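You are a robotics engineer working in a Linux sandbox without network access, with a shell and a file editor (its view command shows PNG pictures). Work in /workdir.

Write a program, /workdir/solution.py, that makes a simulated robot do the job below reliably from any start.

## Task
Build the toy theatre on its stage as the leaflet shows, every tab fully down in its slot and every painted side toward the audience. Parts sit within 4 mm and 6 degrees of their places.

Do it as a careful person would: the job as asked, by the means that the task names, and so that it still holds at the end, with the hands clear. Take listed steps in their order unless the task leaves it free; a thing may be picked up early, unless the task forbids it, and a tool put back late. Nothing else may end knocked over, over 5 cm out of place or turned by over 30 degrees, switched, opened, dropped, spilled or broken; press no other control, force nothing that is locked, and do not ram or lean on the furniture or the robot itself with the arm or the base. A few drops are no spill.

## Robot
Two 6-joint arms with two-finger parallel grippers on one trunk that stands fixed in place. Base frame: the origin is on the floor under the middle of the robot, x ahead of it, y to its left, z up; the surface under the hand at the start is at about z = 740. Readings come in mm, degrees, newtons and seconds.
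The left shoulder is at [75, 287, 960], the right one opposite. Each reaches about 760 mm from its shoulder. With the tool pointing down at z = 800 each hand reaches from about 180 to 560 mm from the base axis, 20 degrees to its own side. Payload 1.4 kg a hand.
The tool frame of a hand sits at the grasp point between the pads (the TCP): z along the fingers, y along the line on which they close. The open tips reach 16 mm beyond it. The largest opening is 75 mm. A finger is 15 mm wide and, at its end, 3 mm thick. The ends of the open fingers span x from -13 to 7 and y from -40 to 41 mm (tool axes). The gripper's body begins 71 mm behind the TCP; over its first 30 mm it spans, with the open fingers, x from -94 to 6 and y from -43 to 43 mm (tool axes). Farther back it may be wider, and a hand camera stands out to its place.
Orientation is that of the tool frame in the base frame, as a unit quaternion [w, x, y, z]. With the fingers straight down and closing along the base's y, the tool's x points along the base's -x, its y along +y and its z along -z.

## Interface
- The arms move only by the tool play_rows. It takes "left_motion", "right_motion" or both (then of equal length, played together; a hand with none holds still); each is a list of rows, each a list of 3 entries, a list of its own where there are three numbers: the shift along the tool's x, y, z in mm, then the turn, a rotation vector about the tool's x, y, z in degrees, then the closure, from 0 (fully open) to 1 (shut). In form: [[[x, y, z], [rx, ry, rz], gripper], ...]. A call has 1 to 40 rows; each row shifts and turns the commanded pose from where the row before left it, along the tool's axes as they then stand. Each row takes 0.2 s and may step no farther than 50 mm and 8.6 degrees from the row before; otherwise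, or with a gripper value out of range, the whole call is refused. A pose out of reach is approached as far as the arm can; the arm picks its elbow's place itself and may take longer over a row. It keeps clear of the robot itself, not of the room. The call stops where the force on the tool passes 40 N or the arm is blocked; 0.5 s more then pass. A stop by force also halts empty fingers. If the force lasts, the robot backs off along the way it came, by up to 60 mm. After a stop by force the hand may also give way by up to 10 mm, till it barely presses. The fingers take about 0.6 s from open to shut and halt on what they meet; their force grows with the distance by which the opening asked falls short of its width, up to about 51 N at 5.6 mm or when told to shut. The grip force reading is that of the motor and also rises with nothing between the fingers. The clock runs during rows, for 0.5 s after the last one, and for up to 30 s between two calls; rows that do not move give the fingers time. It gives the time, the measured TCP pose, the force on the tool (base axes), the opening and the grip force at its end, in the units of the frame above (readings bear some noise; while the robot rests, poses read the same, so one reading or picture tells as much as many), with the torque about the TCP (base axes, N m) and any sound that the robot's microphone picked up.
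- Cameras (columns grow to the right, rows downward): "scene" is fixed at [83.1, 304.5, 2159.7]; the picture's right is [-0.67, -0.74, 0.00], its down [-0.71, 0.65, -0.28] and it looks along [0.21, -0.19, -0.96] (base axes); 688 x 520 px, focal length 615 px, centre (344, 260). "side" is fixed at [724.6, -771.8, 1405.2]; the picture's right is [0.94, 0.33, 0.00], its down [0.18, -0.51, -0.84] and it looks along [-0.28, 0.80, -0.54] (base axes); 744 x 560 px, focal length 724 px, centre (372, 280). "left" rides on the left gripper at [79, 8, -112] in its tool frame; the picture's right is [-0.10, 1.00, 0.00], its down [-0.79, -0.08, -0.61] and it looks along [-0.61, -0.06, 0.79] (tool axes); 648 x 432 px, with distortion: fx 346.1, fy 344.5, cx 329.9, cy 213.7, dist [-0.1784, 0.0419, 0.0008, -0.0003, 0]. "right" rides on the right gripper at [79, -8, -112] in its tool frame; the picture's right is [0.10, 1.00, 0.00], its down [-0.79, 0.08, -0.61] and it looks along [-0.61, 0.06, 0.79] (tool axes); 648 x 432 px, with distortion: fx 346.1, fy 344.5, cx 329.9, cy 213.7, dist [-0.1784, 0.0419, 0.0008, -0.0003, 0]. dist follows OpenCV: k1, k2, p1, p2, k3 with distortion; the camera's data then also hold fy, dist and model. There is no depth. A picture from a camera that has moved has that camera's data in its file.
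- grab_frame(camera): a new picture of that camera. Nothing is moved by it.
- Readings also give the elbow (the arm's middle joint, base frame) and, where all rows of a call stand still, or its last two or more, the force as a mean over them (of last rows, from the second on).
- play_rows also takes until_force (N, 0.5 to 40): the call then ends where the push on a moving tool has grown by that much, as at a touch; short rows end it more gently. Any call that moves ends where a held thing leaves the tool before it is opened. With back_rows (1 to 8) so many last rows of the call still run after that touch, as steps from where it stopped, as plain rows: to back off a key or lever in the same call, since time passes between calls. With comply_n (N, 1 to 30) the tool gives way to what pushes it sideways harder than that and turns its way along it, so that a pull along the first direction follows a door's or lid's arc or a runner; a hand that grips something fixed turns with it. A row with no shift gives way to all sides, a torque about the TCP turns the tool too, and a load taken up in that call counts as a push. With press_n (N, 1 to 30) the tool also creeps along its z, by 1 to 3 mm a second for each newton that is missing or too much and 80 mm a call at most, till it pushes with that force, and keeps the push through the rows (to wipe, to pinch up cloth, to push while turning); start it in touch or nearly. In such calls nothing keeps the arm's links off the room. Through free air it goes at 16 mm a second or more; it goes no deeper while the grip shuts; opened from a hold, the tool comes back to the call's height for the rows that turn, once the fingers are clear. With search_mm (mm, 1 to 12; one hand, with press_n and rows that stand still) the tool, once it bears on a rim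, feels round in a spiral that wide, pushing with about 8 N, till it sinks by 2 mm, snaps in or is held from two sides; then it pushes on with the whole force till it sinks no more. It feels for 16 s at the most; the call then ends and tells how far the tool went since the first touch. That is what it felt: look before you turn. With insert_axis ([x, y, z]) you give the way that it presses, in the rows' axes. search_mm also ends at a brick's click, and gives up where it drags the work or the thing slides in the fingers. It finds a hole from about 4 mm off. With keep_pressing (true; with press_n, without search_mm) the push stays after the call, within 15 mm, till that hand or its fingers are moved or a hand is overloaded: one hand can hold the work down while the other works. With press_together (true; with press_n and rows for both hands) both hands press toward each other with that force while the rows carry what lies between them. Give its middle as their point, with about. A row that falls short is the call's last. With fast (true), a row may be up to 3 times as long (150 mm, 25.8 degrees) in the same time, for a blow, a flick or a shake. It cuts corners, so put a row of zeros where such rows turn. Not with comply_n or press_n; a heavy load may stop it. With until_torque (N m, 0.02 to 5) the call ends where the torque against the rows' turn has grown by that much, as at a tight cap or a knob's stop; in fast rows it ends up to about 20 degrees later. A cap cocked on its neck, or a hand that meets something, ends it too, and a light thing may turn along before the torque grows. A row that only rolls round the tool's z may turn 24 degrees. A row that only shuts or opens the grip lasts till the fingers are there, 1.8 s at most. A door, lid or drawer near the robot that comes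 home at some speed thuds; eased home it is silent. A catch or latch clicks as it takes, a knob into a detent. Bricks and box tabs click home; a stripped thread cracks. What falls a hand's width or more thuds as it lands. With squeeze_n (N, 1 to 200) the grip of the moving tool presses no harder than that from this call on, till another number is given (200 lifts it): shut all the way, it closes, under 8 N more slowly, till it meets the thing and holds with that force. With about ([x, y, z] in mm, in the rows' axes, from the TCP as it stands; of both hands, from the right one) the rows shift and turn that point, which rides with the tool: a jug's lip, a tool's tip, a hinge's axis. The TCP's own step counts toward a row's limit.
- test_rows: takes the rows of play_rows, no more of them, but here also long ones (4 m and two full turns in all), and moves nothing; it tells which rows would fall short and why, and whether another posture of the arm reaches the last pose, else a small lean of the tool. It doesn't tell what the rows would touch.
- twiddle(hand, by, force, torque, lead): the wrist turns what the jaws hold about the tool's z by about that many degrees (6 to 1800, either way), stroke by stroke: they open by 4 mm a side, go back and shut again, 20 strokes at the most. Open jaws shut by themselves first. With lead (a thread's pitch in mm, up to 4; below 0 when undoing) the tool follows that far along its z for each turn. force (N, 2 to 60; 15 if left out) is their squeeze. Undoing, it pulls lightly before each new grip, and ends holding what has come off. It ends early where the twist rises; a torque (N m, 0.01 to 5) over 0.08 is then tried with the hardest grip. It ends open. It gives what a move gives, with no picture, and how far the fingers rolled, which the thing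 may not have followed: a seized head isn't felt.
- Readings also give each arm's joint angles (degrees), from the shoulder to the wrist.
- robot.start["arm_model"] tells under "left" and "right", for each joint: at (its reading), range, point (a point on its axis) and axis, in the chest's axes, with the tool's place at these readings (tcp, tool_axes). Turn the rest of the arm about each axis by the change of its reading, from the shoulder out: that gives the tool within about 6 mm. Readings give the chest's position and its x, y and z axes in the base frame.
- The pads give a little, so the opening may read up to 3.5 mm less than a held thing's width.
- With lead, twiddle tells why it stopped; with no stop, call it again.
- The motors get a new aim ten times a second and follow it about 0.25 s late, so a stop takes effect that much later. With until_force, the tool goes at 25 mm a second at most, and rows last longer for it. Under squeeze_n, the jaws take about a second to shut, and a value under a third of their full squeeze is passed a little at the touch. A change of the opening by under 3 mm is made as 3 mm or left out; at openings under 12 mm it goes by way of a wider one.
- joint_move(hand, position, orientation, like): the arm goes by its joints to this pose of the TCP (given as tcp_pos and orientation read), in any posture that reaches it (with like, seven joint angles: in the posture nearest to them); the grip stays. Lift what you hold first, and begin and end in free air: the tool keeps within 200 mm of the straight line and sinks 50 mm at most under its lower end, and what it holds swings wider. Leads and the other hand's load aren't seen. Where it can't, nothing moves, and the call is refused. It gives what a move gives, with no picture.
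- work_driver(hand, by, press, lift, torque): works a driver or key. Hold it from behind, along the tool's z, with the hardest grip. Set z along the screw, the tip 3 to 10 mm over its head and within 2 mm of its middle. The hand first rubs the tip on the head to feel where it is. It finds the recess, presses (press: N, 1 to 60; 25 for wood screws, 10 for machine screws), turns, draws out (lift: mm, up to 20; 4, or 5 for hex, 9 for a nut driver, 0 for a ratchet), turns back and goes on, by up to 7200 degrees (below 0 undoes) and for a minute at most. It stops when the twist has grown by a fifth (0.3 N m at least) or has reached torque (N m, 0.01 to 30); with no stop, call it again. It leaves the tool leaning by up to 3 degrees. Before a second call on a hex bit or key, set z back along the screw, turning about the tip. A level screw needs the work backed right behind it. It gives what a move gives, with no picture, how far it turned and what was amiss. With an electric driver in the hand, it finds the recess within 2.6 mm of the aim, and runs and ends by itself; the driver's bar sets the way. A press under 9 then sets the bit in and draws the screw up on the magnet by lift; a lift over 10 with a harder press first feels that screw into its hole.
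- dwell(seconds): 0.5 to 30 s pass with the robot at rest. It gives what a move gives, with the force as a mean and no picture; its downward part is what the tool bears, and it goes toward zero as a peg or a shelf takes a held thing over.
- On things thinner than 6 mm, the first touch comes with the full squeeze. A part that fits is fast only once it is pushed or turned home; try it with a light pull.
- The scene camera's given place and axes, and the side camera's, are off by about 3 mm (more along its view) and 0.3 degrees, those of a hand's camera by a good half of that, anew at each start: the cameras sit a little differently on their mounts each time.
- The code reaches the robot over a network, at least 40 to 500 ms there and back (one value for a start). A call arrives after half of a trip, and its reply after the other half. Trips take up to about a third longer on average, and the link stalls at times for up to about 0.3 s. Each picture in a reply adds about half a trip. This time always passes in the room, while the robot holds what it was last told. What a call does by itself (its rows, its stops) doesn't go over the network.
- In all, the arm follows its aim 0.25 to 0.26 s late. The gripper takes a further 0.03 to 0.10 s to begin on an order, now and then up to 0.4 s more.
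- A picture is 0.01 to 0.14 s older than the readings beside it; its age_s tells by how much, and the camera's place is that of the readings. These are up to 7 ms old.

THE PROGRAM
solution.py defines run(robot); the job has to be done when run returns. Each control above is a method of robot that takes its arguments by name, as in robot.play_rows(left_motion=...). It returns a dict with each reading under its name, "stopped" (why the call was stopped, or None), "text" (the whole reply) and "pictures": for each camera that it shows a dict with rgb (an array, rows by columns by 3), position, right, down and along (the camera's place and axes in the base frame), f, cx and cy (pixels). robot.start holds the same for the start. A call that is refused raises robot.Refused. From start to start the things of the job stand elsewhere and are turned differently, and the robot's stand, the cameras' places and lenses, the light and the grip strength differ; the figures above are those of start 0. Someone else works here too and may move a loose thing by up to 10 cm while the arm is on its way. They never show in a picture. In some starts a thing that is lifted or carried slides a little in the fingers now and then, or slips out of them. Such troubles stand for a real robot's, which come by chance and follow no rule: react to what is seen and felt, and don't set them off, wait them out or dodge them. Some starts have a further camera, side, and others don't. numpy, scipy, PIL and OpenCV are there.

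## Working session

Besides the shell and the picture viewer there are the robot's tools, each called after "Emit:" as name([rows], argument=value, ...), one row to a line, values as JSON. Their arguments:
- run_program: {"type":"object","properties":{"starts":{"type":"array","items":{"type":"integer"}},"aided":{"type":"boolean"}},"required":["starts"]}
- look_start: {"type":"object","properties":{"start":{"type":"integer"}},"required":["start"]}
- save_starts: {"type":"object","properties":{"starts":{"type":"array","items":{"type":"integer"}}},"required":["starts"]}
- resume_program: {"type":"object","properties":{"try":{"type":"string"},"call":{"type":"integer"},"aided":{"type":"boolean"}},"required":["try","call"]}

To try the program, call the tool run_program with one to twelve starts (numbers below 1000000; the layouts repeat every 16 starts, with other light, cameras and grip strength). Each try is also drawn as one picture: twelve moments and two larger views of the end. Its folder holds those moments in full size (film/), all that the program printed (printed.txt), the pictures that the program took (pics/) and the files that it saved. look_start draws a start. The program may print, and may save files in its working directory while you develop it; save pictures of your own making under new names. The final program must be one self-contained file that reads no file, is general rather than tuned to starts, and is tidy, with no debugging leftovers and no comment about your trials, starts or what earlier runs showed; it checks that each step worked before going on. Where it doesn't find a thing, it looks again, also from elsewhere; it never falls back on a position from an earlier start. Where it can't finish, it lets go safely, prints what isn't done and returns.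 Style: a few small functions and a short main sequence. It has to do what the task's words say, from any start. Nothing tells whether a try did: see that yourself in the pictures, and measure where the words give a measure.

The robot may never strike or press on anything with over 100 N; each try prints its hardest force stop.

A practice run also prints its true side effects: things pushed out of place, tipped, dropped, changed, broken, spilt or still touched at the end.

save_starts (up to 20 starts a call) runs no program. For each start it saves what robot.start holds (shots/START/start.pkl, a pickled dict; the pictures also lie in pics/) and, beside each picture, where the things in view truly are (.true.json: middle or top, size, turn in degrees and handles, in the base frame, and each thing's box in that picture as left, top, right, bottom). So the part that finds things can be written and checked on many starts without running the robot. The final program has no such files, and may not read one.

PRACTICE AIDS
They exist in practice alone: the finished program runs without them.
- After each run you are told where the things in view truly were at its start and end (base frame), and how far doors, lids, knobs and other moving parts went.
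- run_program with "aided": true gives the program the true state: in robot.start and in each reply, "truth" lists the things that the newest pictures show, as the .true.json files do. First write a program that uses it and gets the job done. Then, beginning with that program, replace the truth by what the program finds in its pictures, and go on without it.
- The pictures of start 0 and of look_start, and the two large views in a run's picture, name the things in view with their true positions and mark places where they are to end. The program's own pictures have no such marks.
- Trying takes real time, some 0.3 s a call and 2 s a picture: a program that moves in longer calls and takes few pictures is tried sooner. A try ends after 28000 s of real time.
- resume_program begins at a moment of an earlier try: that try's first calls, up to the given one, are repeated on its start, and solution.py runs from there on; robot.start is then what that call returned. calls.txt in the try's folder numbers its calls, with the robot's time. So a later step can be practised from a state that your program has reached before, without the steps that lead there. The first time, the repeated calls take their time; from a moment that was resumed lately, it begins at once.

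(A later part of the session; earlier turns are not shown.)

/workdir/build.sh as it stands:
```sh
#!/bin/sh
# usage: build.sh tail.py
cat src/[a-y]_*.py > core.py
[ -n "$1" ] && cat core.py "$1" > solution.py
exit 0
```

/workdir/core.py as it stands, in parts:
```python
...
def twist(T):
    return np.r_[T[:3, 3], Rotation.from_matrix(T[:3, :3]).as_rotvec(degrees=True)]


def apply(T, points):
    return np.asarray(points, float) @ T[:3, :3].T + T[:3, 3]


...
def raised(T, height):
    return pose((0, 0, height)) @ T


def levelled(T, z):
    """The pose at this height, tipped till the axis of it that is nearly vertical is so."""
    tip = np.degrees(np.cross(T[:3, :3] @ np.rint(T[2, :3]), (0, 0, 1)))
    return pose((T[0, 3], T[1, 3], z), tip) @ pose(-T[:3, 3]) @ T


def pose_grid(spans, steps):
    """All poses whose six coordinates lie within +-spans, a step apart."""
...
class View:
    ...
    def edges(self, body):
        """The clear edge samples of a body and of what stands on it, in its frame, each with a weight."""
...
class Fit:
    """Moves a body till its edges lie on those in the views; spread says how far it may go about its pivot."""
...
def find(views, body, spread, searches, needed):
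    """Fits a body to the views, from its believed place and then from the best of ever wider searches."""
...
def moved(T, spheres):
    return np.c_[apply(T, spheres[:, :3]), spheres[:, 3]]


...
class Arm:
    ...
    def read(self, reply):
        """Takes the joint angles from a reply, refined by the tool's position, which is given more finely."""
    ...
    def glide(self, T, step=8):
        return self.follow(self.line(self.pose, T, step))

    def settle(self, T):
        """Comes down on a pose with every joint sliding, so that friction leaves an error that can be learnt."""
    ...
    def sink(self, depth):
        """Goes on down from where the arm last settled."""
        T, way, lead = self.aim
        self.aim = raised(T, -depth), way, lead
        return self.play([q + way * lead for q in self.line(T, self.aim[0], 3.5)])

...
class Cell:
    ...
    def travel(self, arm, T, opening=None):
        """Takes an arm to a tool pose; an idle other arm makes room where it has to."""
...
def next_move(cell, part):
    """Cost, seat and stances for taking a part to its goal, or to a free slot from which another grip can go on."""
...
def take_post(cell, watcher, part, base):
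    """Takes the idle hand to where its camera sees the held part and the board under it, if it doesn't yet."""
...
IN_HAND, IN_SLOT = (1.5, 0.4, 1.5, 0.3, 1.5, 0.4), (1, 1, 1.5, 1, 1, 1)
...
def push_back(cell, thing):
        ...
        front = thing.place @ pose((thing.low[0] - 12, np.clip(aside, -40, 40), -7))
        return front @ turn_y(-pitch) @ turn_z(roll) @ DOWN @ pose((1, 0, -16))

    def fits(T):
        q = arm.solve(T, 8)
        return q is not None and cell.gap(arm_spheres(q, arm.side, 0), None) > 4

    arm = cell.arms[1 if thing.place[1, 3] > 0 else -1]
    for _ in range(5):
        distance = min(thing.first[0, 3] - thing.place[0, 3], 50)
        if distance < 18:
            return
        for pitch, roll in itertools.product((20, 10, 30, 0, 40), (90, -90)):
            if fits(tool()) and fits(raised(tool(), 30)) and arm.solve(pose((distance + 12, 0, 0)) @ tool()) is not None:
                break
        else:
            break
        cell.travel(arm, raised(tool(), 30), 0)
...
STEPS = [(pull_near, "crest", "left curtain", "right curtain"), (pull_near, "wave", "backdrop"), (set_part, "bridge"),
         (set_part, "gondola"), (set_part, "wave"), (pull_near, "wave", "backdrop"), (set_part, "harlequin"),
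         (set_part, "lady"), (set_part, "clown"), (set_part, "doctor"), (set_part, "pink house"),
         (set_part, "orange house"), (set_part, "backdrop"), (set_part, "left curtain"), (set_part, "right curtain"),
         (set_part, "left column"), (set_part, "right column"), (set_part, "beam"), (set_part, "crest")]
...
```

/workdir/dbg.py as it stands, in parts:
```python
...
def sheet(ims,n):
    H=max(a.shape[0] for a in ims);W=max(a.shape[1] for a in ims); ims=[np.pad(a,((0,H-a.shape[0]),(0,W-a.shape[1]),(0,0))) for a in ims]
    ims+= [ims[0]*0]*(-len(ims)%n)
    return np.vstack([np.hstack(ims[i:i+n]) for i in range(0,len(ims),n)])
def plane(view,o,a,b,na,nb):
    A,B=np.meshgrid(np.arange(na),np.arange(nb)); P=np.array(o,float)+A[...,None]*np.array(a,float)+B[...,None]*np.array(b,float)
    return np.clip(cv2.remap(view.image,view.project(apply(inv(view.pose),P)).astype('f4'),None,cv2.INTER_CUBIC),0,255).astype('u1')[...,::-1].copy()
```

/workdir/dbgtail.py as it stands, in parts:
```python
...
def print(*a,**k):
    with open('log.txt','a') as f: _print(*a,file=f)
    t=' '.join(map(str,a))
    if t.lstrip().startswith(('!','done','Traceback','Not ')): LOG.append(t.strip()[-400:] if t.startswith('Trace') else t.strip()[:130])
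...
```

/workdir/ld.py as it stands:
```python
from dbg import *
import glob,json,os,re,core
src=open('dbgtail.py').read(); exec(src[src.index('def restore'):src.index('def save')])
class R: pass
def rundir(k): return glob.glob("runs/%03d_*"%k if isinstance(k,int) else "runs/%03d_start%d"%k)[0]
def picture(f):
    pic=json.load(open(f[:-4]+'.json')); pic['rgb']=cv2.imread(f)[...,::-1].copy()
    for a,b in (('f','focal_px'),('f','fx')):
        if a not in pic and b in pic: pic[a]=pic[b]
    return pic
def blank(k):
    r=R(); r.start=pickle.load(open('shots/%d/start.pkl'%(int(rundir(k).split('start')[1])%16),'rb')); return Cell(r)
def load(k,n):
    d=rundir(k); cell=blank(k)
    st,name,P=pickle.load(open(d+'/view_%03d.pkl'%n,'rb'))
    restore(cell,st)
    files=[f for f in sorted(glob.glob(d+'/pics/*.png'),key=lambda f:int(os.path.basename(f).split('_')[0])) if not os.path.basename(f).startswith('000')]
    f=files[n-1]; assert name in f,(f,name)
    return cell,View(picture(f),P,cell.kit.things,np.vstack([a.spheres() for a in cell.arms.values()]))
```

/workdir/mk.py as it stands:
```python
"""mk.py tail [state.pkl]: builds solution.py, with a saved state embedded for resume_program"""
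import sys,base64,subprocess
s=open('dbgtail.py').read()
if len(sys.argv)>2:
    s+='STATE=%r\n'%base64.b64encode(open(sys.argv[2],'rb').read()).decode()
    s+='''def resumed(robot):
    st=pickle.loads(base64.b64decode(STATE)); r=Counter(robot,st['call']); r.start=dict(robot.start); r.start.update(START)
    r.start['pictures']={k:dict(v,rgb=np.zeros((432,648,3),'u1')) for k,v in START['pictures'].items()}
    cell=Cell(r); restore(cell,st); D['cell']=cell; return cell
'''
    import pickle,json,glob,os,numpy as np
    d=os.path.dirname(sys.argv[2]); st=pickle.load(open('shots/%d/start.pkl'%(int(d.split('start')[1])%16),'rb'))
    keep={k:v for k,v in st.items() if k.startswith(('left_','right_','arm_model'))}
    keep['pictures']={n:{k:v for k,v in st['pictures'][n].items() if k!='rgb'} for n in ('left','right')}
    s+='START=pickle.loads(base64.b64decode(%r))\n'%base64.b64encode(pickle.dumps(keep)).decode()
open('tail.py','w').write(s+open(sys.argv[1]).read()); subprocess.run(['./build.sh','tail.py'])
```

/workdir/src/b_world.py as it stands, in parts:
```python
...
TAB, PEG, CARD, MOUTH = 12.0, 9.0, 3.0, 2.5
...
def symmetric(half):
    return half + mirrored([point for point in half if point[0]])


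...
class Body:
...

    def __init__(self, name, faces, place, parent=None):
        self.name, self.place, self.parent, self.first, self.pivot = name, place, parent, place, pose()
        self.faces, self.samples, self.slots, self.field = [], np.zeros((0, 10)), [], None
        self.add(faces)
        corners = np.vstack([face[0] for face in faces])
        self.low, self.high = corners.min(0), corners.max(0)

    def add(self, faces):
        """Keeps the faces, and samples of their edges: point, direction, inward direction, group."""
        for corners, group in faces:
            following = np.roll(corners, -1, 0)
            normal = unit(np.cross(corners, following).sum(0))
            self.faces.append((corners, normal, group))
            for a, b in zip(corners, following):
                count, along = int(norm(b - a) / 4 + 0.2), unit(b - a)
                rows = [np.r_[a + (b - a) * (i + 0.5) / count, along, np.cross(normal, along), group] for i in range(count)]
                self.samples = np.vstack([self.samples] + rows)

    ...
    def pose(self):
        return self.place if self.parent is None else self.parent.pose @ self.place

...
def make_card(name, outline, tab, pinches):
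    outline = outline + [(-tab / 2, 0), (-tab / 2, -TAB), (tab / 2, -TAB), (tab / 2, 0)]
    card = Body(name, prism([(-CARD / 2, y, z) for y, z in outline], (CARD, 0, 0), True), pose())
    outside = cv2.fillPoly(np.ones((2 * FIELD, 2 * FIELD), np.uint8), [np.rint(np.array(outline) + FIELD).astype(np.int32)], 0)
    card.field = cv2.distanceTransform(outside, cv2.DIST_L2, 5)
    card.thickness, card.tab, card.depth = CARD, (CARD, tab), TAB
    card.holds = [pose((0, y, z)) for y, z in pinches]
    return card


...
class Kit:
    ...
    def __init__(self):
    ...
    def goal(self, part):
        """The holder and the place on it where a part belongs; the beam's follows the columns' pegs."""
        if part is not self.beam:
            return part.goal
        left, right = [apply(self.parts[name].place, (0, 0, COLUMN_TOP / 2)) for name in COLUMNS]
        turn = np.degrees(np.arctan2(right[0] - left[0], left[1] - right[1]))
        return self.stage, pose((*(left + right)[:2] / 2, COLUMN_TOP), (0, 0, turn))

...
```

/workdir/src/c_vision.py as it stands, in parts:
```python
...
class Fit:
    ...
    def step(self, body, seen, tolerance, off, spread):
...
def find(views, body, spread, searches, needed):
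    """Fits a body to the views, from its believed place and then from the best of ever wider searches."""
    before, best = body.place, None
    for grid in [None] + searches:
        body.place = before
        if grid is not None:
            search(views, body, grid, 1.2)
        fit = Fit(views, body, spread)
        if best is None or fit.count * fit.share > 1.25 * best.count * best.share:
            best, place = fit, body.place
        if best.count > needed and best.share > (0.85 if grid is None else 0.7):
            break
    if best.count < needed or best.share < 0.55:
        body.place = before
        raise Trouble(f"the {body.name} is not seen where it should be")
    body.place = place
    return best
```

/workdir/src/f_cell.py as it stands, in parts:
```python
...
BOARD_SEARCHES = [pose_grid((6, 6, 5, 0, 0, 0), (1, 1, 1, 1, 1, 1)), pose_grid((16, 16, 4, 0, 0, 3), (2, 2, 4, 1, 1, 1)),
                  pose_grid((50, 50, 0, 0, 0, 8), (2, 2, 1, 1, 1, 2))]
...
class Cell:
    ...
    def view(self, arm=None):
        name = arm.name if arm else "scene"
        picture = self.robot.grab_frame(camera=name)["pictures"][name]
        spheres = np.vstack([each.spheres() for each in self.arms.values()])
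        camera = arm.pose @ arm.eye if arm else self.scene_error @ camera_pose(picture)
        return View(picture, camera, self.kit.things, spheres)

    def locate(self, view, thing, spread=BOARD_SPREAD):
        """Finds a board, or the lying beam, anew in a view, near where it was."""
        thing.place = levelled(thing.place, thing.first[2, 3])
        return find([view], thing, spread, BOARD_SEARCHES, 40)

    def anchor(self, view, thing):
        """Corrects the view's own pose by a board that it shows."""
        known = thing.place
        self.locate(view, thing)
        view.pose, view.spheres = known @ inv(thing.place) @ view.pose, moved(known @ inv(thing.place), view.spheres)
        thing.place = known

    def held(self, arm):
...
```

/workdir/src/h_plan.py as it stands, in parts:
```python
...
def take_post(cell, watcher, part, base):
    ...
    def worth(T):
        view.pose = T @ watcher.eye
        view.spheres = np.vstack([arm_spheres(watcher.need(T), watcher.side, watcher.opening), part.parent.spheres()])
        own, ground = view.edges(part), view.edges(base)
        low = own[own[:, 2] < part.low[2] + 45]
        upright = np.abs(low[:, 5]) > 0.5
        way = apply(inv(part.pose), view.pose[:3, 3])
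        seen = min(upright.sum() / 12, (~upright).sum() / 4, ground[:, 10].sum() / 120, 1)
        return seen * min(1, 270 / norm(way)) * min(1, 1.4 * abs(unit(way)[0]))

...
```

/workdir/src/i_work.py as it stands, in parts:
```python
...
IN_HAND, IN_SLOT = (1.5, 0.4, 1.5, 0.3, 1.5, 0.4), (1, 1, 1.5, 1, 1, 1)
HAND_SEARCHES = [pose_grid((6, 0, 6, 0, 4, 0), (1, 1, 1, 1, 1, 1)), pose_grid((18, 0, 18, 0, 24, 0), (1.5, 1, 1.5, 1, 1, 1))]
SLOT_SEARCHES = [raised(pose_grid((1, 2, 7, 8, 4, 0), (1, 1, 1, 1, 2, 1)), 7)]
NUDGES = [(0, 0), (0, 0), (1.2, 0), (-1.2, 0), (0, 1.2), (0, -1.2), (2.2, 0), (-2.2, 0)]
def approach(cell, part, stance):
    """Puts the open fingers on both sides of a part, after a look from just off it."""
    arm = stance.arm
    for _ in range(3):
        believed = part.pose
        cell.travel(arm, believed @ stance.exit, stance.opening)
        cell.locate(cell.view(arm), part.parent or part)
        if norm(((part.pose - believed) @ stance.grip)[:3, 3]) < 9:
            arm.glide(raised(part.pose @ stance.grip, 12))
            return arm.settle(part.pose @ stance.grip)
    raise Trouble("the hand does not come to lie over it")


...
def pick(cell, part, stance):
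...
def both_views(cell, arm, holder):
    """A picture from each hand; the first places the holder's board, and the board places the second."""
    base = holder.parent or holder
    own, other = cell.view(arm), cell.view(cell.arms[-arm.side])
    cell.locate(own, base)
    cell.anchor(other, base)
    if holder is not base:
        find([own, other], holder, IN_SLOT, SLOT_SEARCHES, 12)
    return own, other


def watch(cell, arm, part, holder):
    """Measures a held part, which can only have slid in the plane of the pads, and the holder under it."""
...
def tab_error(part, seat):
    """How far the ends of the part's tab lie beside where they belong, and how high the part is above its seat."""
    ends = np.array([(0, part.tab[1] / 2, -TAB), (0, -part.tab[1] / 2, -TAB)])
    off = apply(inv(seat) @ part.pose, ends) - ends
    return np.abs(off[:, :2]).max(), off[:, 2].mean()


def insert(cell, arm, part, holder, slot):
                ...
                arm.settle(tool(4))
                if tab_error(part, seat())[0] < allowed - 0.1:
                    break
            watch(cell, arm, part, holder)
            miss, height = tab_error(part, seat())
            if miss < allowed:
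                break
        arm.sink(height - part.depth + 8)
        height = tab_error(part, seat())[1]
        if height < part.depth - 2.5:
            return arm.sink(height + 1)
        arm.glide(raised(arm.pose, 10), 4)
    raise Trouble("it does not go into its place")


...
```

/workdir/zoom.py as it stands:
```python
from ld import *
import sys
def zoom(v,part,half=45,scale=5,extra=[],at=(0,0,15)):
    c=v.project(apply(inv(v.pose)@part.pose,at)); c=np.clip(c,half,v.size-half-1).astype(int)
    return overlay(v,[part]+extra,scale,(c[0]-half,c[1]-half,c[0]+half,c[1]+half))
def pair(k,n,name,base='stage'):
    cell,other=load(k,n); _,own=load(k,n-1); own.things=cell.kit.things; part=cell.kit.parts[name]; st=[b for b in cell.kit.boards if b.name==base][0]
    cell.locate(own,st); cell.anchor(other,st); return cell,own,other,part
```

View /workdir/v/a.png

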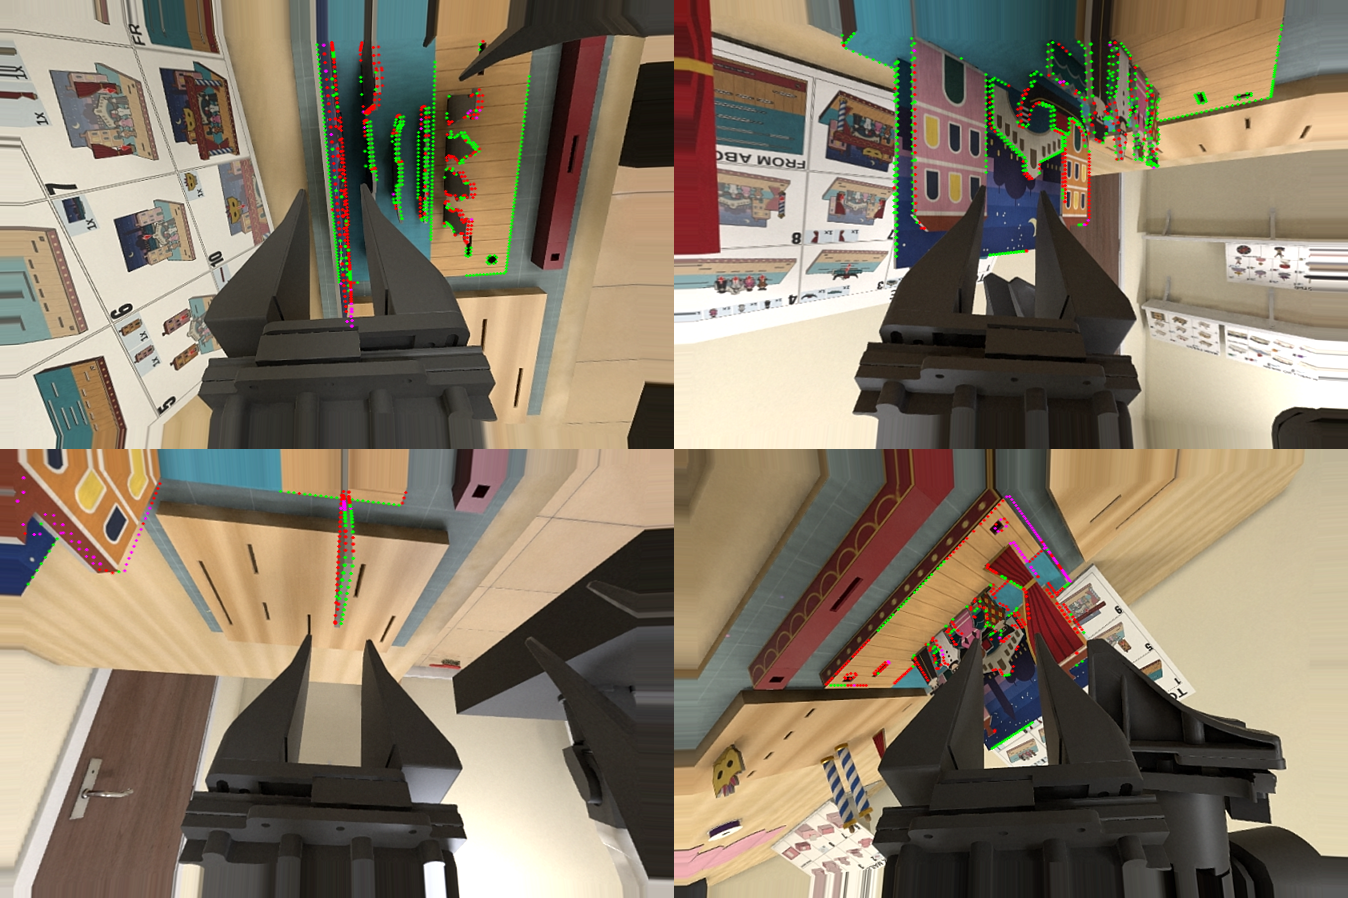

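```bash
cd /workdir; python3 - <<'E'
s=open('src/i_work.py').read()
s=s.replace("SLOT_SEARCHES = [raised(pose_grid((1, 2, 7, 8, 4, 0), (1, 1, 1, 1, 2, 1)), 7)]",
"SLOT_SEARCHES = [pose_grid((1, 1, 0, 0, 4, 0), (0.5, 1, 1, 1, 0.25, 1)), raised(pose_grid((0, 3, 6, 20, 3, 0), (1, 1, 1, 1, 0.5, 1)), 6)]")
open('src/i_work.py','w').write(s)
E
./build.sh; cat > t40.py <<'E'
from zoom import *
for k,n,name in (((18,13),97,'backdrop'),((18,0),87,'harlequin'),(17,42,'wave'),((18,13),42,'wave')):
    cell,own,other,part=pair(k,n,name); t=time.time()
    try: f=find([own,other],part,IN_SLOT,SLOT_SEARCHES,12); print(name,f.count,f.share,twist(inv(part.goal[1])@part.place),time.time()-t)
    except Trouble as e: print(e)
E
python3 t40.py
cat > tail1.py <<'E'
def main(robot):
    cell=resumed(robot); part=cell.kit.parts['harlequin']; cost,(holder,slot),st=next_move(cell,part); arm=st[0].arm
    pick(cell,part,st[0]); nudge=0,0
    def seat(): return holder.pose @ slot @ pose((*nudge, 0))
    def tool(height): return raised(seat(), part.depth + height) @ inv(part.place)
    cell.travel(arm, tool(22)); take_post(cell, cell.arms[-arm.side], part, holder); arm.settle(tool(12)); watch(cell, arm, part, holder)
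    for nudge in [(0,1.5),(0,-1.5),(0,2.2),(0,-2.2),(0,1.2),(0,3),(1.6,0),(-1.6,0),(2.5,0),(0,0)]:
        print('NUDGE',nudge)
        for _ in range(4):
            arm.settle(tool(4))
            if tab_error(part,seat())[0]<.6: break
        try: watch(cell,arm,part,holder)
        except Trouble: pass
        print('  sink'); h=tab_error(part,holder.pose@slot)[1]
        arm.sink(h-4); print('F',cell.robot.last[arm.name+'_wrist_force']); h=tab_error(part,holder.pose@slot)[1]
        if h<9.5: arm.sink(h+1); print('F',cell.robot.last[arm.name+'_wrist_force']); tab_error(part,holder.pose@slot)
        p=part.place
        try: watch(cell,arm,part,holder); tab_error(part,holder.pose@slot)
        except Trouble: pass
        arm.glide(raised(arm.pose,22),4)
        try: watch(cell,arm,part,holder)
        except Trouble: pass
E
python3 mk.py tail1.py runs/018_start0/st_312_harlequin.pkl
```

```text
backdrop 263.0 0.8915254207066935 [-0.64 -0.43  0.4  -0.42  3.2  -0.05] 0.30954790115356445
harlequin 68.0 0.7391304267485823 [-0.02 -0.6   4.24 13.19  0.08  0.23] 0.8096675872802734
wave 110.0 0.774647881868677 [-0.71 -0.51  0.57  0.01  2.81 -0.07] 0.30052900314331055
wave 81.0 0.7168141529485473 [-0.26 -0.05  0.18 -0.02  0.4  -0.06] 0.333343505859375
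```

Emit:
resume_program(try="runs/018_start0", call=312)

```text
start 0: the program ran to its end; ended at 968 s after 121 calls; force stops 0; side effects: th harlequin is still touched; picture: runs/019_start0/film.png
truly, at the start (base frame, mm): toy stage middle [485.0, 40.0, 760.0], turned -90.0 degrees; cream bridge middle [460.0, 372.0, 795.0], turned -90.0 degrees; black gondola middle [405.0, 270.0, 781.0], turned -90.0 degrees; teal wave strip middle [350.0, 364.0, 771.0], turned -90.0 degrees; red harlequin figure middle [405.0, -270.0, 791.0], turned -90.0 degrees; pink lady figure middle [405.0, -326.0, 791.0], turned -90.0 degrees; white clown figure middle [405.0, -158.0, 794.0], turned -90.0 degrees; black doctor figure middle [405.0, -215.0, 792.0], turned -90.0 degrees; orange house middle [515.0, 252.0, 822.0], turned -90.0 degrees; pink house middle [515.0, 342.0, 822.0], turned -90.0 degrees; blue backdrop middle [572.0, 322.0, 829.0], turned -90.0 degrees; left red curtain middle [570.0, -172.0, 822.0], turned -90.0 degrees; right red curtain middle [570.0, -252.0, 822.0], turned -90.0 degrees; gold mask crest middle [350.0, -242.0, 784.0], turned -90.0 degrees; striped column middle [515.0, -287.0, 829.0], turned -90.0 degrees; striped column middle [515.0, -334.0, 829.0], turned -90.0 degrees
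truly, at the end (base frame, mm): toy stage middle [437.0, 39.0, 760.0], turned -90.0 degrees; cream bridge middle [495.0, 39.0, 800.0], turned -90.0 degrees; black gondola middle [467.0, 39.0, 786.0], turned -90.0 degrees; teal wave strip middle [439.0, 39.0, 776.0], turned -90.0 degrees; red harlequin figure middle [412.0, 95.0, 821.0], turned -91.0 degrees; pink lady figure middle [377.0, -328.0, 791.0], turned -89.0 degrees; white clown figure middle [375.0, -160.0, 794.0], turned -90.0 degrees; black doctor figure middle [376.0, -216.0, 792.0], turned -90.0 degrees; orange house middle [450.0, 252.0, 822.0], turned -90.0 degrees; pink house middle [450.0, 342.0, 822.0], turned -90.0 degrees; blue backdrop middle [505.0, 322.0, 829.0], turned -90.0 degrees; left red curtain middle [544.0, -172.0, 822.0], turned -89.0 degrees; right red curtain middle [545.0, -252.0, 822.0], turned -89.0 degrees; gold mask crest middle [321.0, -244.0, 784.0], turned -89.0 degrees; striped column middle [487.0, -288.0, 829.0], turned -89.0 degrees; striped column middle [487.0, -335.0, 829.0], turned -89.0 degrees
done t967 c433 p63
```

```bash
cd /workdir; grep -v "loc v" runs/019_start0/log.txt | awk '/NUDGE/{p=0; print; next} /sink/{p=1; next} p||/fit/' | cut -c1-100 | sed 's/  */ /g'
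```

```text
 fit v3 harlequi n44 0.76 d[0.51, 0.19, 0.41] mv[ 0.1 0.9 0.5 0.3 -0. -0.1]
NUDGE (0, 1.5)
 fit v5 harlequi n33 0.66 d[0.51, 0.19, 0.38] mv[ 0. -0. 0.3 0.2 0. -0.1]
 tab 1.03 h 15.2 [ 1. 0.9 3.2 -0. 0. -0.3]
F [-0.8, -1.0, 3.6]
 tab 0.97 h 8.7 [ 0.3 1. -3.3 -0. 0.2 -0.3]
F [1.8, 0.4, 8.1]
 tab 1.02 h 8.1 [ 0.1 1. -3.9 -0.1 0.2 -0.4]
 fit v7 harlequi n29 0.74 d[0.66, 0.19, 0.47] mv[-0. -0. 0.2 -0.2 0.1 -0. ]
 tab 0.96 h 9.1 [ 0.2 1. -2.9 -0.3 0.1 -0.3]
 fit v9 harlequi n38 0.72 d[0.54, 0.17, 0.42] mv[ 0. 0.3 -0.7 -0.2 0. -0.1]
NUDGE (0, -1.5)
 fit v11 harlequi n36 0.65 d[0.53, 0.19, 0.38] mv[ 0.1 -0.4 0.5 0.2 -0. -0.1]
 tab 1.86 h 17.6 [ 1.2 -1.9 5.6 0.1 -0.2 -0. ]
F [-5.2, -4.5, 2.2]
 tab 1.68 h 7.8 [ 0.8 -1.7 -4.2 0.3 -0.2 -0.1]
F [1.1, 0.1, 3.7]
 tab 0.85 h 0.1 [ 0.2 -0.8 -11.9 0.2 -0. 0. ]
 fit v13 harlequi n27 0.69 d[0.67, 0.2, 0.46] mv[-0.1 0.9 0.1 0.6 0.1 -0.1]
 tab 0.56 h 0.5 [ -0.1 0.6 -11.5 0.8 0.1 0. ]
 fit v15 harlequi n37 0.70 d[0.55, 0.19, 0.37] mv[-0. -0.8 0.1 -1.7 0.1 -0.1]
NUDGE (0, 2.2)
 fit v17 harlequi n28 0.60 d[0.71, 0.19, 0.56] mv[ 0.1 -0.2 -0.6 -0. -0. -0.1]
 tab 1.66 h 14.8 [ 0.2 1.7 2.8 -0. -0.1 -0. ]
F [-0.2, -0.6, 4.4]
 tab 2.56 h 10.2 [ 0.8 2.6 -1.8 0.1 -0.2 -0.2]
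 fit v19 harlequi n32 0.73 d[0.6, 0.19, 0.45] mv[ 0. 0. 0.4 0.5 -0. -0.1]
 tab 2.54 h 11.1 [ 1. 2.5 -0.9 0.6 -0.2 -0.2]
 fit v21 harlequi n37 0.84 d[0.57, 0.18, 0.41] mv[ 0. 0.6 -0.8 -0.2 -0. -0.1]
NUDGE (0, -2.2)
 fit v23 harlequi n32 0.67 d[0.54, 0.2, 0.43] mv[ 0.1 -0.2 0.7 0. -0. -0.1]
 tab 1.89 h 18.5 [ 0.7 -1.9 6.5 0.2 -0. -0. ]
F [0.1, 0.3, 3.6]
 tab 0.97 h 8.7 [ 0. -1. -3.3 0.4 -0.1 0. ]
F [-0.4, -1.1, 4.7]
 tab 0.45 h -0.0 [ -0.5 -0.2 -12. 0.4 0.1 0. ]
 fit v25 harlequi n24 0.77 d[0.63, 0.2, 0.51] mv[-0. 0.6 0.2 0.2 0.1 -0.1]
 tab 0.54 h 0.7 [ 0.1 0.5 -11.3 0.6 0.1 -0.1]
 fit v27 harlequi n32 0.56 d[0.71, 0.19, 0.42] mv[ 0. -0.6 0. 0.2 0.1 -0.1]
NUDGE (0, 1.2)
 fit v29 harlequi n26 0.60 d[0.71, 0.2, 0.46] mv[ 0.1 -0.2 -0.1 -0. -0. -0. ]
 tab 1.22 h 17.6 [ 1.2 -0.1 5.6 -0.1 -0.1 0.1]
F [1.2, -0.8, 4.1]
 tab 0.29 h 8.2 [ 0.1 0.3 -3.8 0. 0. 0. ]
F [3.4, 1.7, 7.5]
 tab 0.69 h 7.5 [ 0.4 0.7 -4.5 0. -0.1 -0.1]
 fit v31 harlequi n25 0.71 d[0.72, 0.2, 0.49] mv[-0. 0. 0.2 0.1 0. -0. ]
 tab 0.49 h 8.5 [ 0.3 0.5 -3.5 0.1 -0.1 -0. ]
 fit v33 harlequi n32 0.68 d[0.58, 0.19, 0.45] mv[ 0. -0. -0.2 0.1 0. -0.1]
NUDGE (0, 3)
 fit v35 harlequi n38 0.68 d[0.55, 0.19, 0.44] mv[ 0. -0.2 -0.1 0. 0. -0. ]
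 tab 1.91 h 15.6 [-0.3 1.9 3.6 -0. 0.1 -0.1]
F [2.1, 0.4, 5.1]
 tab 2.39 h 10.0 [ 0.1 2.4 -2. -0.1 0.1 -0.1]
 fit v37 harlequi n36 0.73 d[0.71, 0.18, 0.46] mv[ 0.2 -3.1 0.1 -0.4 -0. 0.1]
 tab 0.98 h 10.4 [ 0.3 -1. -1.6 -0.6 0.1 0.1]
 fit v39 harlequi n42 0.79 d[0.59, 0.17, 0.38] mv[ 0.1 3.1 -0.1 1.4 0. -0.1]
NUDGE (1.6, 0)
 fit v41 harlequi n38 0.70 d[0.57, 0.18, 0.38] mv[ 0.1 0.1 0.1 -0.1 0. -0.1]
 tab 2.90 h 19.0 [ 2.9 -0.4 7. -0.1 -0.1 -0.2]
F [0.1, 0.2, 5.8]
 tab 2.12 h 12.1 [ 2.1 -0.9 0.1 -0.1 0.1 -0.3]
 fit v43 harlequi n36 0.68 d[0.65, 0.19, 0.45] mv[-0.1 -0. 0.1 -0.3 0.2 -0.1]
 tab 1.86 h 12.5 [ 1.8 -0.9 0.5 -0.5 0.3 -0.3]
 fit v45 harlequi n34 0.71 d[0.6, 0.18, 0.41] mv[ 0. 0.1 0. -0.1 -0. -0.1]
NUDGE (-1.6, 0)
 fit v47 harlequi n32 0.64 d[0.59, 0.2, 0.4] mv[ 0.1 -0.2 0. 0.1 -0. -0. ]
 tab 0.34 h 18.9 [-0.3 -0. 6.9 0.2 -0.2 0.2]
F [2.1, 2.1, 2.6]
 tab 0.29 h 7.3 [-0.3 0. -4.7 0.2 -0.3 0.2]
F [1.2, -0.2, 5.4]
 tab 0.43 h 0.1 [ -0.4 0.1 -11.9 0.2 -0.3 0.2]
 fit v49 harlequi n21 0.68 d[0.66, 0.19, 0.47] mv[ 0. 0.4 -0.1 0.1 -0. 0. ]
 tab 0.57 h 0.6 [ -0.1 0.6 -11.4 0.3 -0.2 0.2]
 fit v51 harlequi n40 0.73 d[0.55, 0.18, 0.38] mv[ 0. -0.3 0.1 -0. 0. -0. ]
NUDGE (2.5, 0)
 fit v53 harlequi n40 0.75 d[0.53, 0.18, 0.36] mv[ 0.1 -0.1 -0.1 0.1 0. -0.1]
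 tab 2.76 h 18.5 [ 2.7 -0.1 6.5 0.4 -0.2 -0.1]
F [4.1, 1.5, 6.7]
 tab 2.66 h 11.8 [ 2.6 0.5 -0.2 0.4 -0.2 -0.1]
 fit v55 harlequi n35 0.62 d[0.63, 0.18, 0.44] mv[-0. -0.1 0.1 -0.1 0.1 -0.1]
 tab 2.69 h 12.6 [ 2.7 0.1 0.6 0.3 -0.1 -0.1]
 fit v57 harlequi n40 0.67 d[0.62, 0.18, 0.43] mv[ 0.1 -2.6 -0.8 -1.2 0.1 -0. ]
NUDGE (0, 0)
 fit v59 harlequi n33 0.65 d[0.52, 0.19, 0.39] mv[ 0.1 2.5 0.8 0.9 -0. -0. ]
 tab 2.88 h 17.8 [ 1. 2.9 5.8 0.9 -0.2 -0.1]
F [2.3, 1.0, 4.9]
 tab 2.88 h 10.8 [ 0.9 2.9 -1.2 0.9 -0.3 -0.1]
 fit v61 harlequi n30 0.71 d[0.67, 0.18, 0.48] mv[ 0.1 0.1 0.1 -0. -0. -0. ]
 tab 2.81 h 11.4 [ 0.9 2.8 -0.6 1. -0.2 -0.1]
 fit v63 harlequi n31 0.65 d[0.69, 0.18, 0.48] mv[ 0. 0.3 -1. -0. 0. -0.1]
done t967 c433 p63
```

```bash
cd /workdir; python3 - <<'E'
s=open('ld.py').read()
s=s.replace("f=files[n-1]; assert","files=files[len(files)-len(glob.glob(d+'/view_*.pkl')):]\n    f=files[n-1]; assert")
open('ld.py','w').write(s)
E
cat > t40.py <<'E'
from zoom import *
A=[];B=[]
for n in (53,57,21):
    cell,own,other,part=pair(19,n,'harlequin')
    f=Fit([own,other],part,IN_HAND); print(f.count,f.share,len(own.edges(part)),len(other.edges(part)))
    A.append(zoom(own,part,60,3.75,[],(0,0,10))); B.append(zoom(other,part,32,7,[],(0,0,10)))
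cv2.imwrite('v/a.png',sheet(A+B,3))
E
python3 t40.py
```

```text
39.0 0.7358490427198294 29 25
35.0 0.7291666514756948 33 21
34.0 0.7083333185763893 32 25
```

View /workdir/v/a.png

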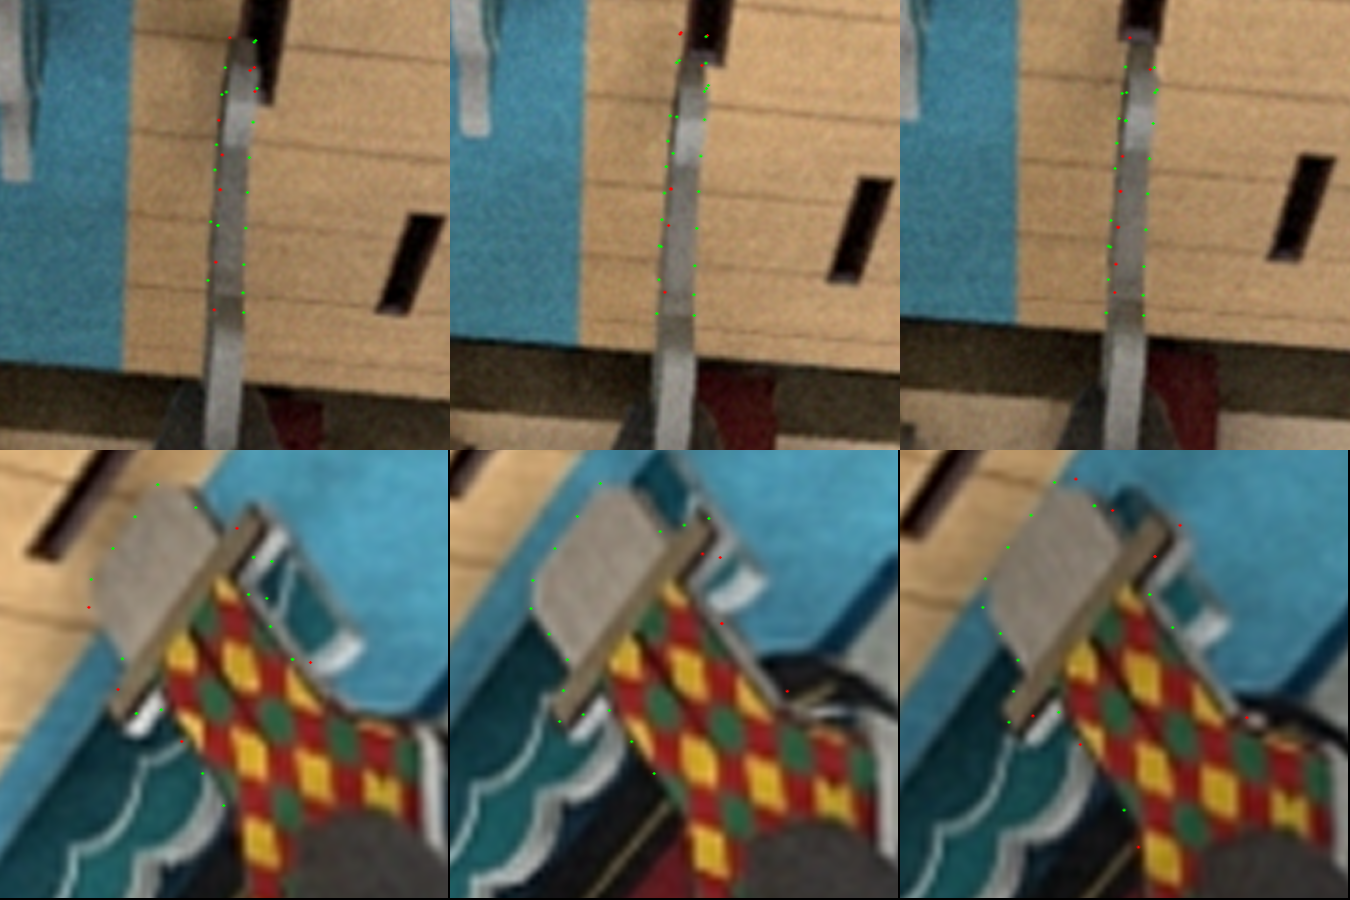

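```bash
cd /workdir; grep "fit v" runs/018_start13/log.txt | awk '{printf "%s %s %s %s; ", $2,$3,$4,$5}'; cat > t41.py <<'E'
from zoom import *
import re
ims=[]
for name,ns in (('harlequin',(45,47)),('lady',(52,54)),('clown',(59,61)),('doctor',(68,70))):
  for n in ns[:1]+(ns[1]+2,):
    try: cell,own,other,part=pair((18,13),n,name)
    except Exception as e: print(e); continue
    f=Fit([own,other],part,IN_HAND); T=part.pose;R=T[:3,:3]; s=8
    im=plane(other,apply(T,(-1.5,20,75)),R@(0,-1/s,0),R@(0,0,-1/s),40*s,92*s)
    im=np.clip(im*1.2,0,255).astype('u1')
    P=part.faces[0][0]; pts=np.c_[(20-P[:,1])*s,(75-P[:,2])*s]
    cv2.polylines(im,[(pts*16).astype('i4')],True,(0,255,0),1,cv2.LINE_AA,4); ims.append(im)
cv2.imwrite('v/a.png',sheet(ims[::2]+ims[1::2],4))
E
python3 t41.py
```

```text
v17 beam n283 0.82; v17 beam n265 0.79; v20 bridge n95 0.90; v22 bridge n96 0.91; v24 bridge n86 0.82; v27 gondola n77 0.85; v29 gondola n69 0.78; v31 gondola n99 0.82; v34 wave n80 0.80; v36 wave n76 0.83; v38 wave n70 0.79; v40 wave n63 0.74; v42 wave n115 0.80; v45 harlequi n44 0.79; v47 harlequi n33 0.63; v49 harlequi n77 0.82; v52 lady n34 0.81; v54 lady n32 0.70; v56 lady n51 0.72; v59 clown n32 0.86; v61 clown n28 0.76; v63 clown n27 0.67; v65 clown n57 0.88; v68 doctor n37 0.77; v70 doctor n39 0.78; v72 doctor n59 0.81; v75 pink hou n71; v77 pink hou n85; v79 pink hou n84; v81 pink hou n82; v83 pink hou n88; v86 orange h n119; v88 orange h n137; v90 orange h n145; v93 backdrop n111 0.99; v95 backdrop n110 0.95; v97 backdrop n198 0.72; v100 backdrop n124 0.90; v102 backdrop n116 0.89; v104 backdrop n105 0.91; v106 backdrop n288 0.95; v109 left cur n84; v111 left cur n88; 
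```

View /workdir/v/a.png

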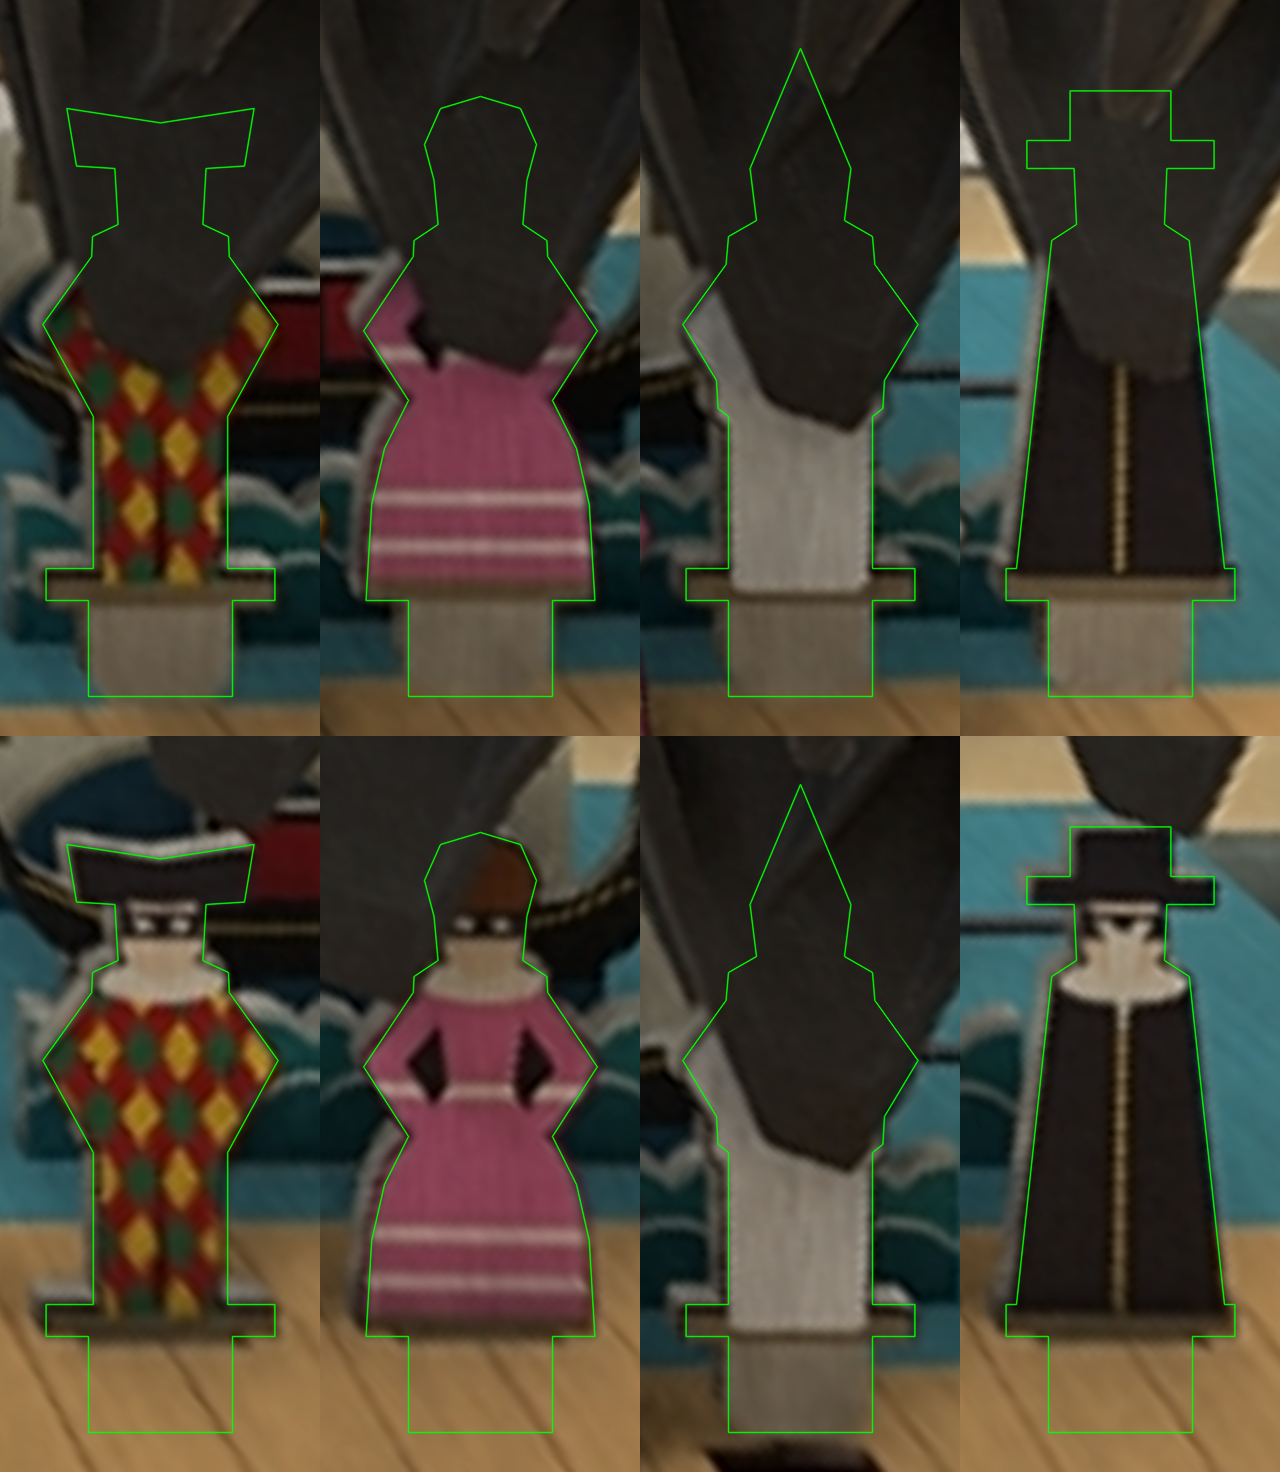

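```bash
cd /workdir; python3 - <<'E'
def sub(f,a,b):
    s=open(f).read(); assert a in s,(f,a); open(f,'w').write(s.replace(a,b))
f='src/b_world.py'
sub(f,'''    def __init__(self, name, faces, place, parent=None):
        self.name, self.place, self.parent, self.first, self.pivot = name, place, parent, place, pose()
''','''    def __init__(self, name, faces, place, spacing=4):
        self.name, self.place, self.parent, self.first, self.pivot, self.spacing = name, place, None, place, pose(), spacing
''')
sub(f,"int(norm(b - a) / 4 + 0.2)","int(norm(b - a) / self.spacing + 0.2)")
sub(f,'''    outline = outline + [(-tab / 2, 0), (-tab / 2, -TAB), (tab / 2, -TAB), (tab / 2, 0)]
''','''    outline = outline + symmetric([(-tab / 2, 0), (-tab / 2, 2 - TAB), (1.5 - tab / 2, -TAB)])
''')
sub(f,"(CARD, 0, 0), True), pose())","(CARD, 0, 0), True), pose(), 2 if tab < 20 else 3)")
f='src/c_vision.py'
sub(f,"> 1.25 * best.count","> 1.35 * best.count")
sub(f,"best.share < 0.55","best.share < 0.5")
sub(f,'''    body.place = place
    return best
''','''    body.place = place
    return best
''')
f='src/f_cell.py'
sub(f,'''        """Finds a board, or the lying beam, anew in a view, near where it was."""
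        thing.place = levelled(thing.place, thing.first[2, 3])
        return find([view], thing, spread, BOARD_SEARCHES, 40)

    def anchor(self, view, thing):
        """Corrects the view's own pose by a board that it shows."""
        known = thing.place
        self.locate(view, thing)
        view.pose, view.spheres = known @ inv(thing.place) @ view.pose, moved(known @ inv(thing.place), view.spheres)
        thing.place = known
''','''        """Finds a board, or the lying beam, anew near where it was, if the view can show enough of it."""
        if view.edges(thing)[:, 10].sum() > 50:
            thing.place = levelled(thing.place, thing.first[2, 3])
            return find([view], thing, spread, BOARD_SEARCHES, 30)

    def anchor(self, view, thing):
        """Corrects the view's own pose by a board, if it can show enough of that."""
        known, fit = thing.place, self.locate(view, thing)
        view.pose, view.spheres = known @ inv(thing.place) @ view.pose, moved(known @ inv(thing.place), view.spheres)
        thing.place = known
        return fit
''')
f='src/h_plan.py'
sub(f,"min(upright.sum() / 12, (~upright).sum() / 4,","min(upright.sum() * part.spacing / 48, (~upright).sum() * part.spacing / 16,")
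f='src/i_work.py'
sub(f,'''    own, other = cell.view(arm), cell.view(cell.arms[-arm.side])
    cell.locate(own, base)
    cell.anchor(other, base)
    if holder is not base:
        find([own, other], holder, IN_SLOT, SLOT_SEARCHES, 12)
    return own, other
''','''    own, other = cell.view(arm), cell.view(cell.arms[-arm.side])
    views = [view for view, place in ((own, cell.locate), (other, cell.anchor)) if place(view, base)]
    if holder is not base:
        find(views, holder, IN_SLOT, SLOT_SEARCHES, 12)
    return views
''')
sub(f,'''            for _ in range(3):
                arm.settle''','''            for _ in range(5):
                arm.settle''')
sub(f,'''        height = tab_error(part, seat())[1]
        if height < part.depth - 2.5:
            return arm.sink(height + 1)
        arm.glide(raised(arm.pose, 10), 4)
''','''        if tab_error(part, seat())[1] < part.depth - 2.5:
            arm.sink(part.depth - 3)
        height = tab_error(part, seat())[1]
        if height < 3.2:
            return
        arm.glide(raised(arm.pose, part.depth + 10 - height), 4)
''')
E
cat > tail1.py <<'E'
def main(robot):
    cell=resumed(robot)
    for step,*names in STEPS[13:]: step(cell,*[cell.kit.parts[n] for n in names])
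E
python3 mk.py tail1.py runs/018_start13/st_350_left_curtain.pkl
```

```text
(no output)
```

Emit:
resume_program(try="runs/018_start13", call=350)

```text
start 13: the program ran to its end; ended at 1501 s after 165 calls; force stops 0; side effects: none; picture: runs/020_start13/film.png
truly, at the start (base frame, mm): toy stage middle [431.0, 18.0, 760.0], turned -91.0 degrees; cream bridge middle [411.0, 351.0, 795.0], turned -91.0 degrees; black gondola middle [354.0, 249.0, 781.0], turned -91.0 degrees; teal wave strip middle [300.0, 344.0, 771.0], turned -91.0 degrees; red harlequin figure middle [346.0, -291.0, 791.0], turned -91.0 degrees; pink lady figure middle [345.0, -347.0, 791.0], turned -91.0 degrees; white clown figure middle [348.0, -179.0, 794.0], turned -91.0 degrees; black doctor figure middle [347.0, -235.0, 792.0], turned -91.0 degrees; orange house middle [464.0, 230.0, 822.0], turned -91.0 degrees; pink house middle [465.0, 320.0, 822.0], turned -91.0 degrees; blue backdrop middle [522.0, 299.0, 829.0], turned -91.0 degrees; left red curtain middle [512.0, -195.0, 822.0], turned -91.0 degrees; right red curtain middle [511.0, -275.0, 822.0], turned -91.0 degrees; gold mask crest middle [291.0, -262.0, 784.0], turned -91.0 degrees; striped column middle [456.0, -309.0, 829.0], turned -91.0 degrees; striped column middle [455.0, -356.0, 829.0], turned -91.0 degrees
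truly, at the end (base frame, mm): toy stage middle [431.0, 18.0, 760.0], turned -91.0 degrees; cream bridge middle [489.0, 18.0, 800.0], turned -91.0 degrees; black gondola middle [461.0, 17.0, 786.0], turned -91.0 degrees; teal wave strip middle [433.0, 18.0, 776.0], turned -91.0 degrees; red harlequin figure middle [405.0, 73.0, 796.0], turned -91.0 degrees; pink lady figure middle [405.0, 36.0, 796.0], turned -91.0 degrees; white clown figure middle [404.0, 0.0, 799.0], turned -91.0 degrees; black doctor figure middle [404.0, -36.0, 797.0], turned -91.0 degrees; orange house middle [492.0, 101.0, 827.0], turned -91.0 degrees; pink house middle [488.0, -67.0, 827.0], turned -91.0 degrees; blue backdrop middle [521.0, 17.0, 834.0], turned -91.0 degrees; left red curtain middle [378.0, 111.0, 827.0], turned -91.0 degrees; right red curtain middle [376.0, -72.0, 827.0], turned -91.0 degrees; gold mask crest middle [349.0, 20.0, 939.0], turned -91.0 degrees; striped column middle [350.0, 136.0, 834.0], turned -91.0 degrees; striped column middle [347.0, -96.0, 834.0], turned -91.0 degrees
done t1500 c515 p48
```

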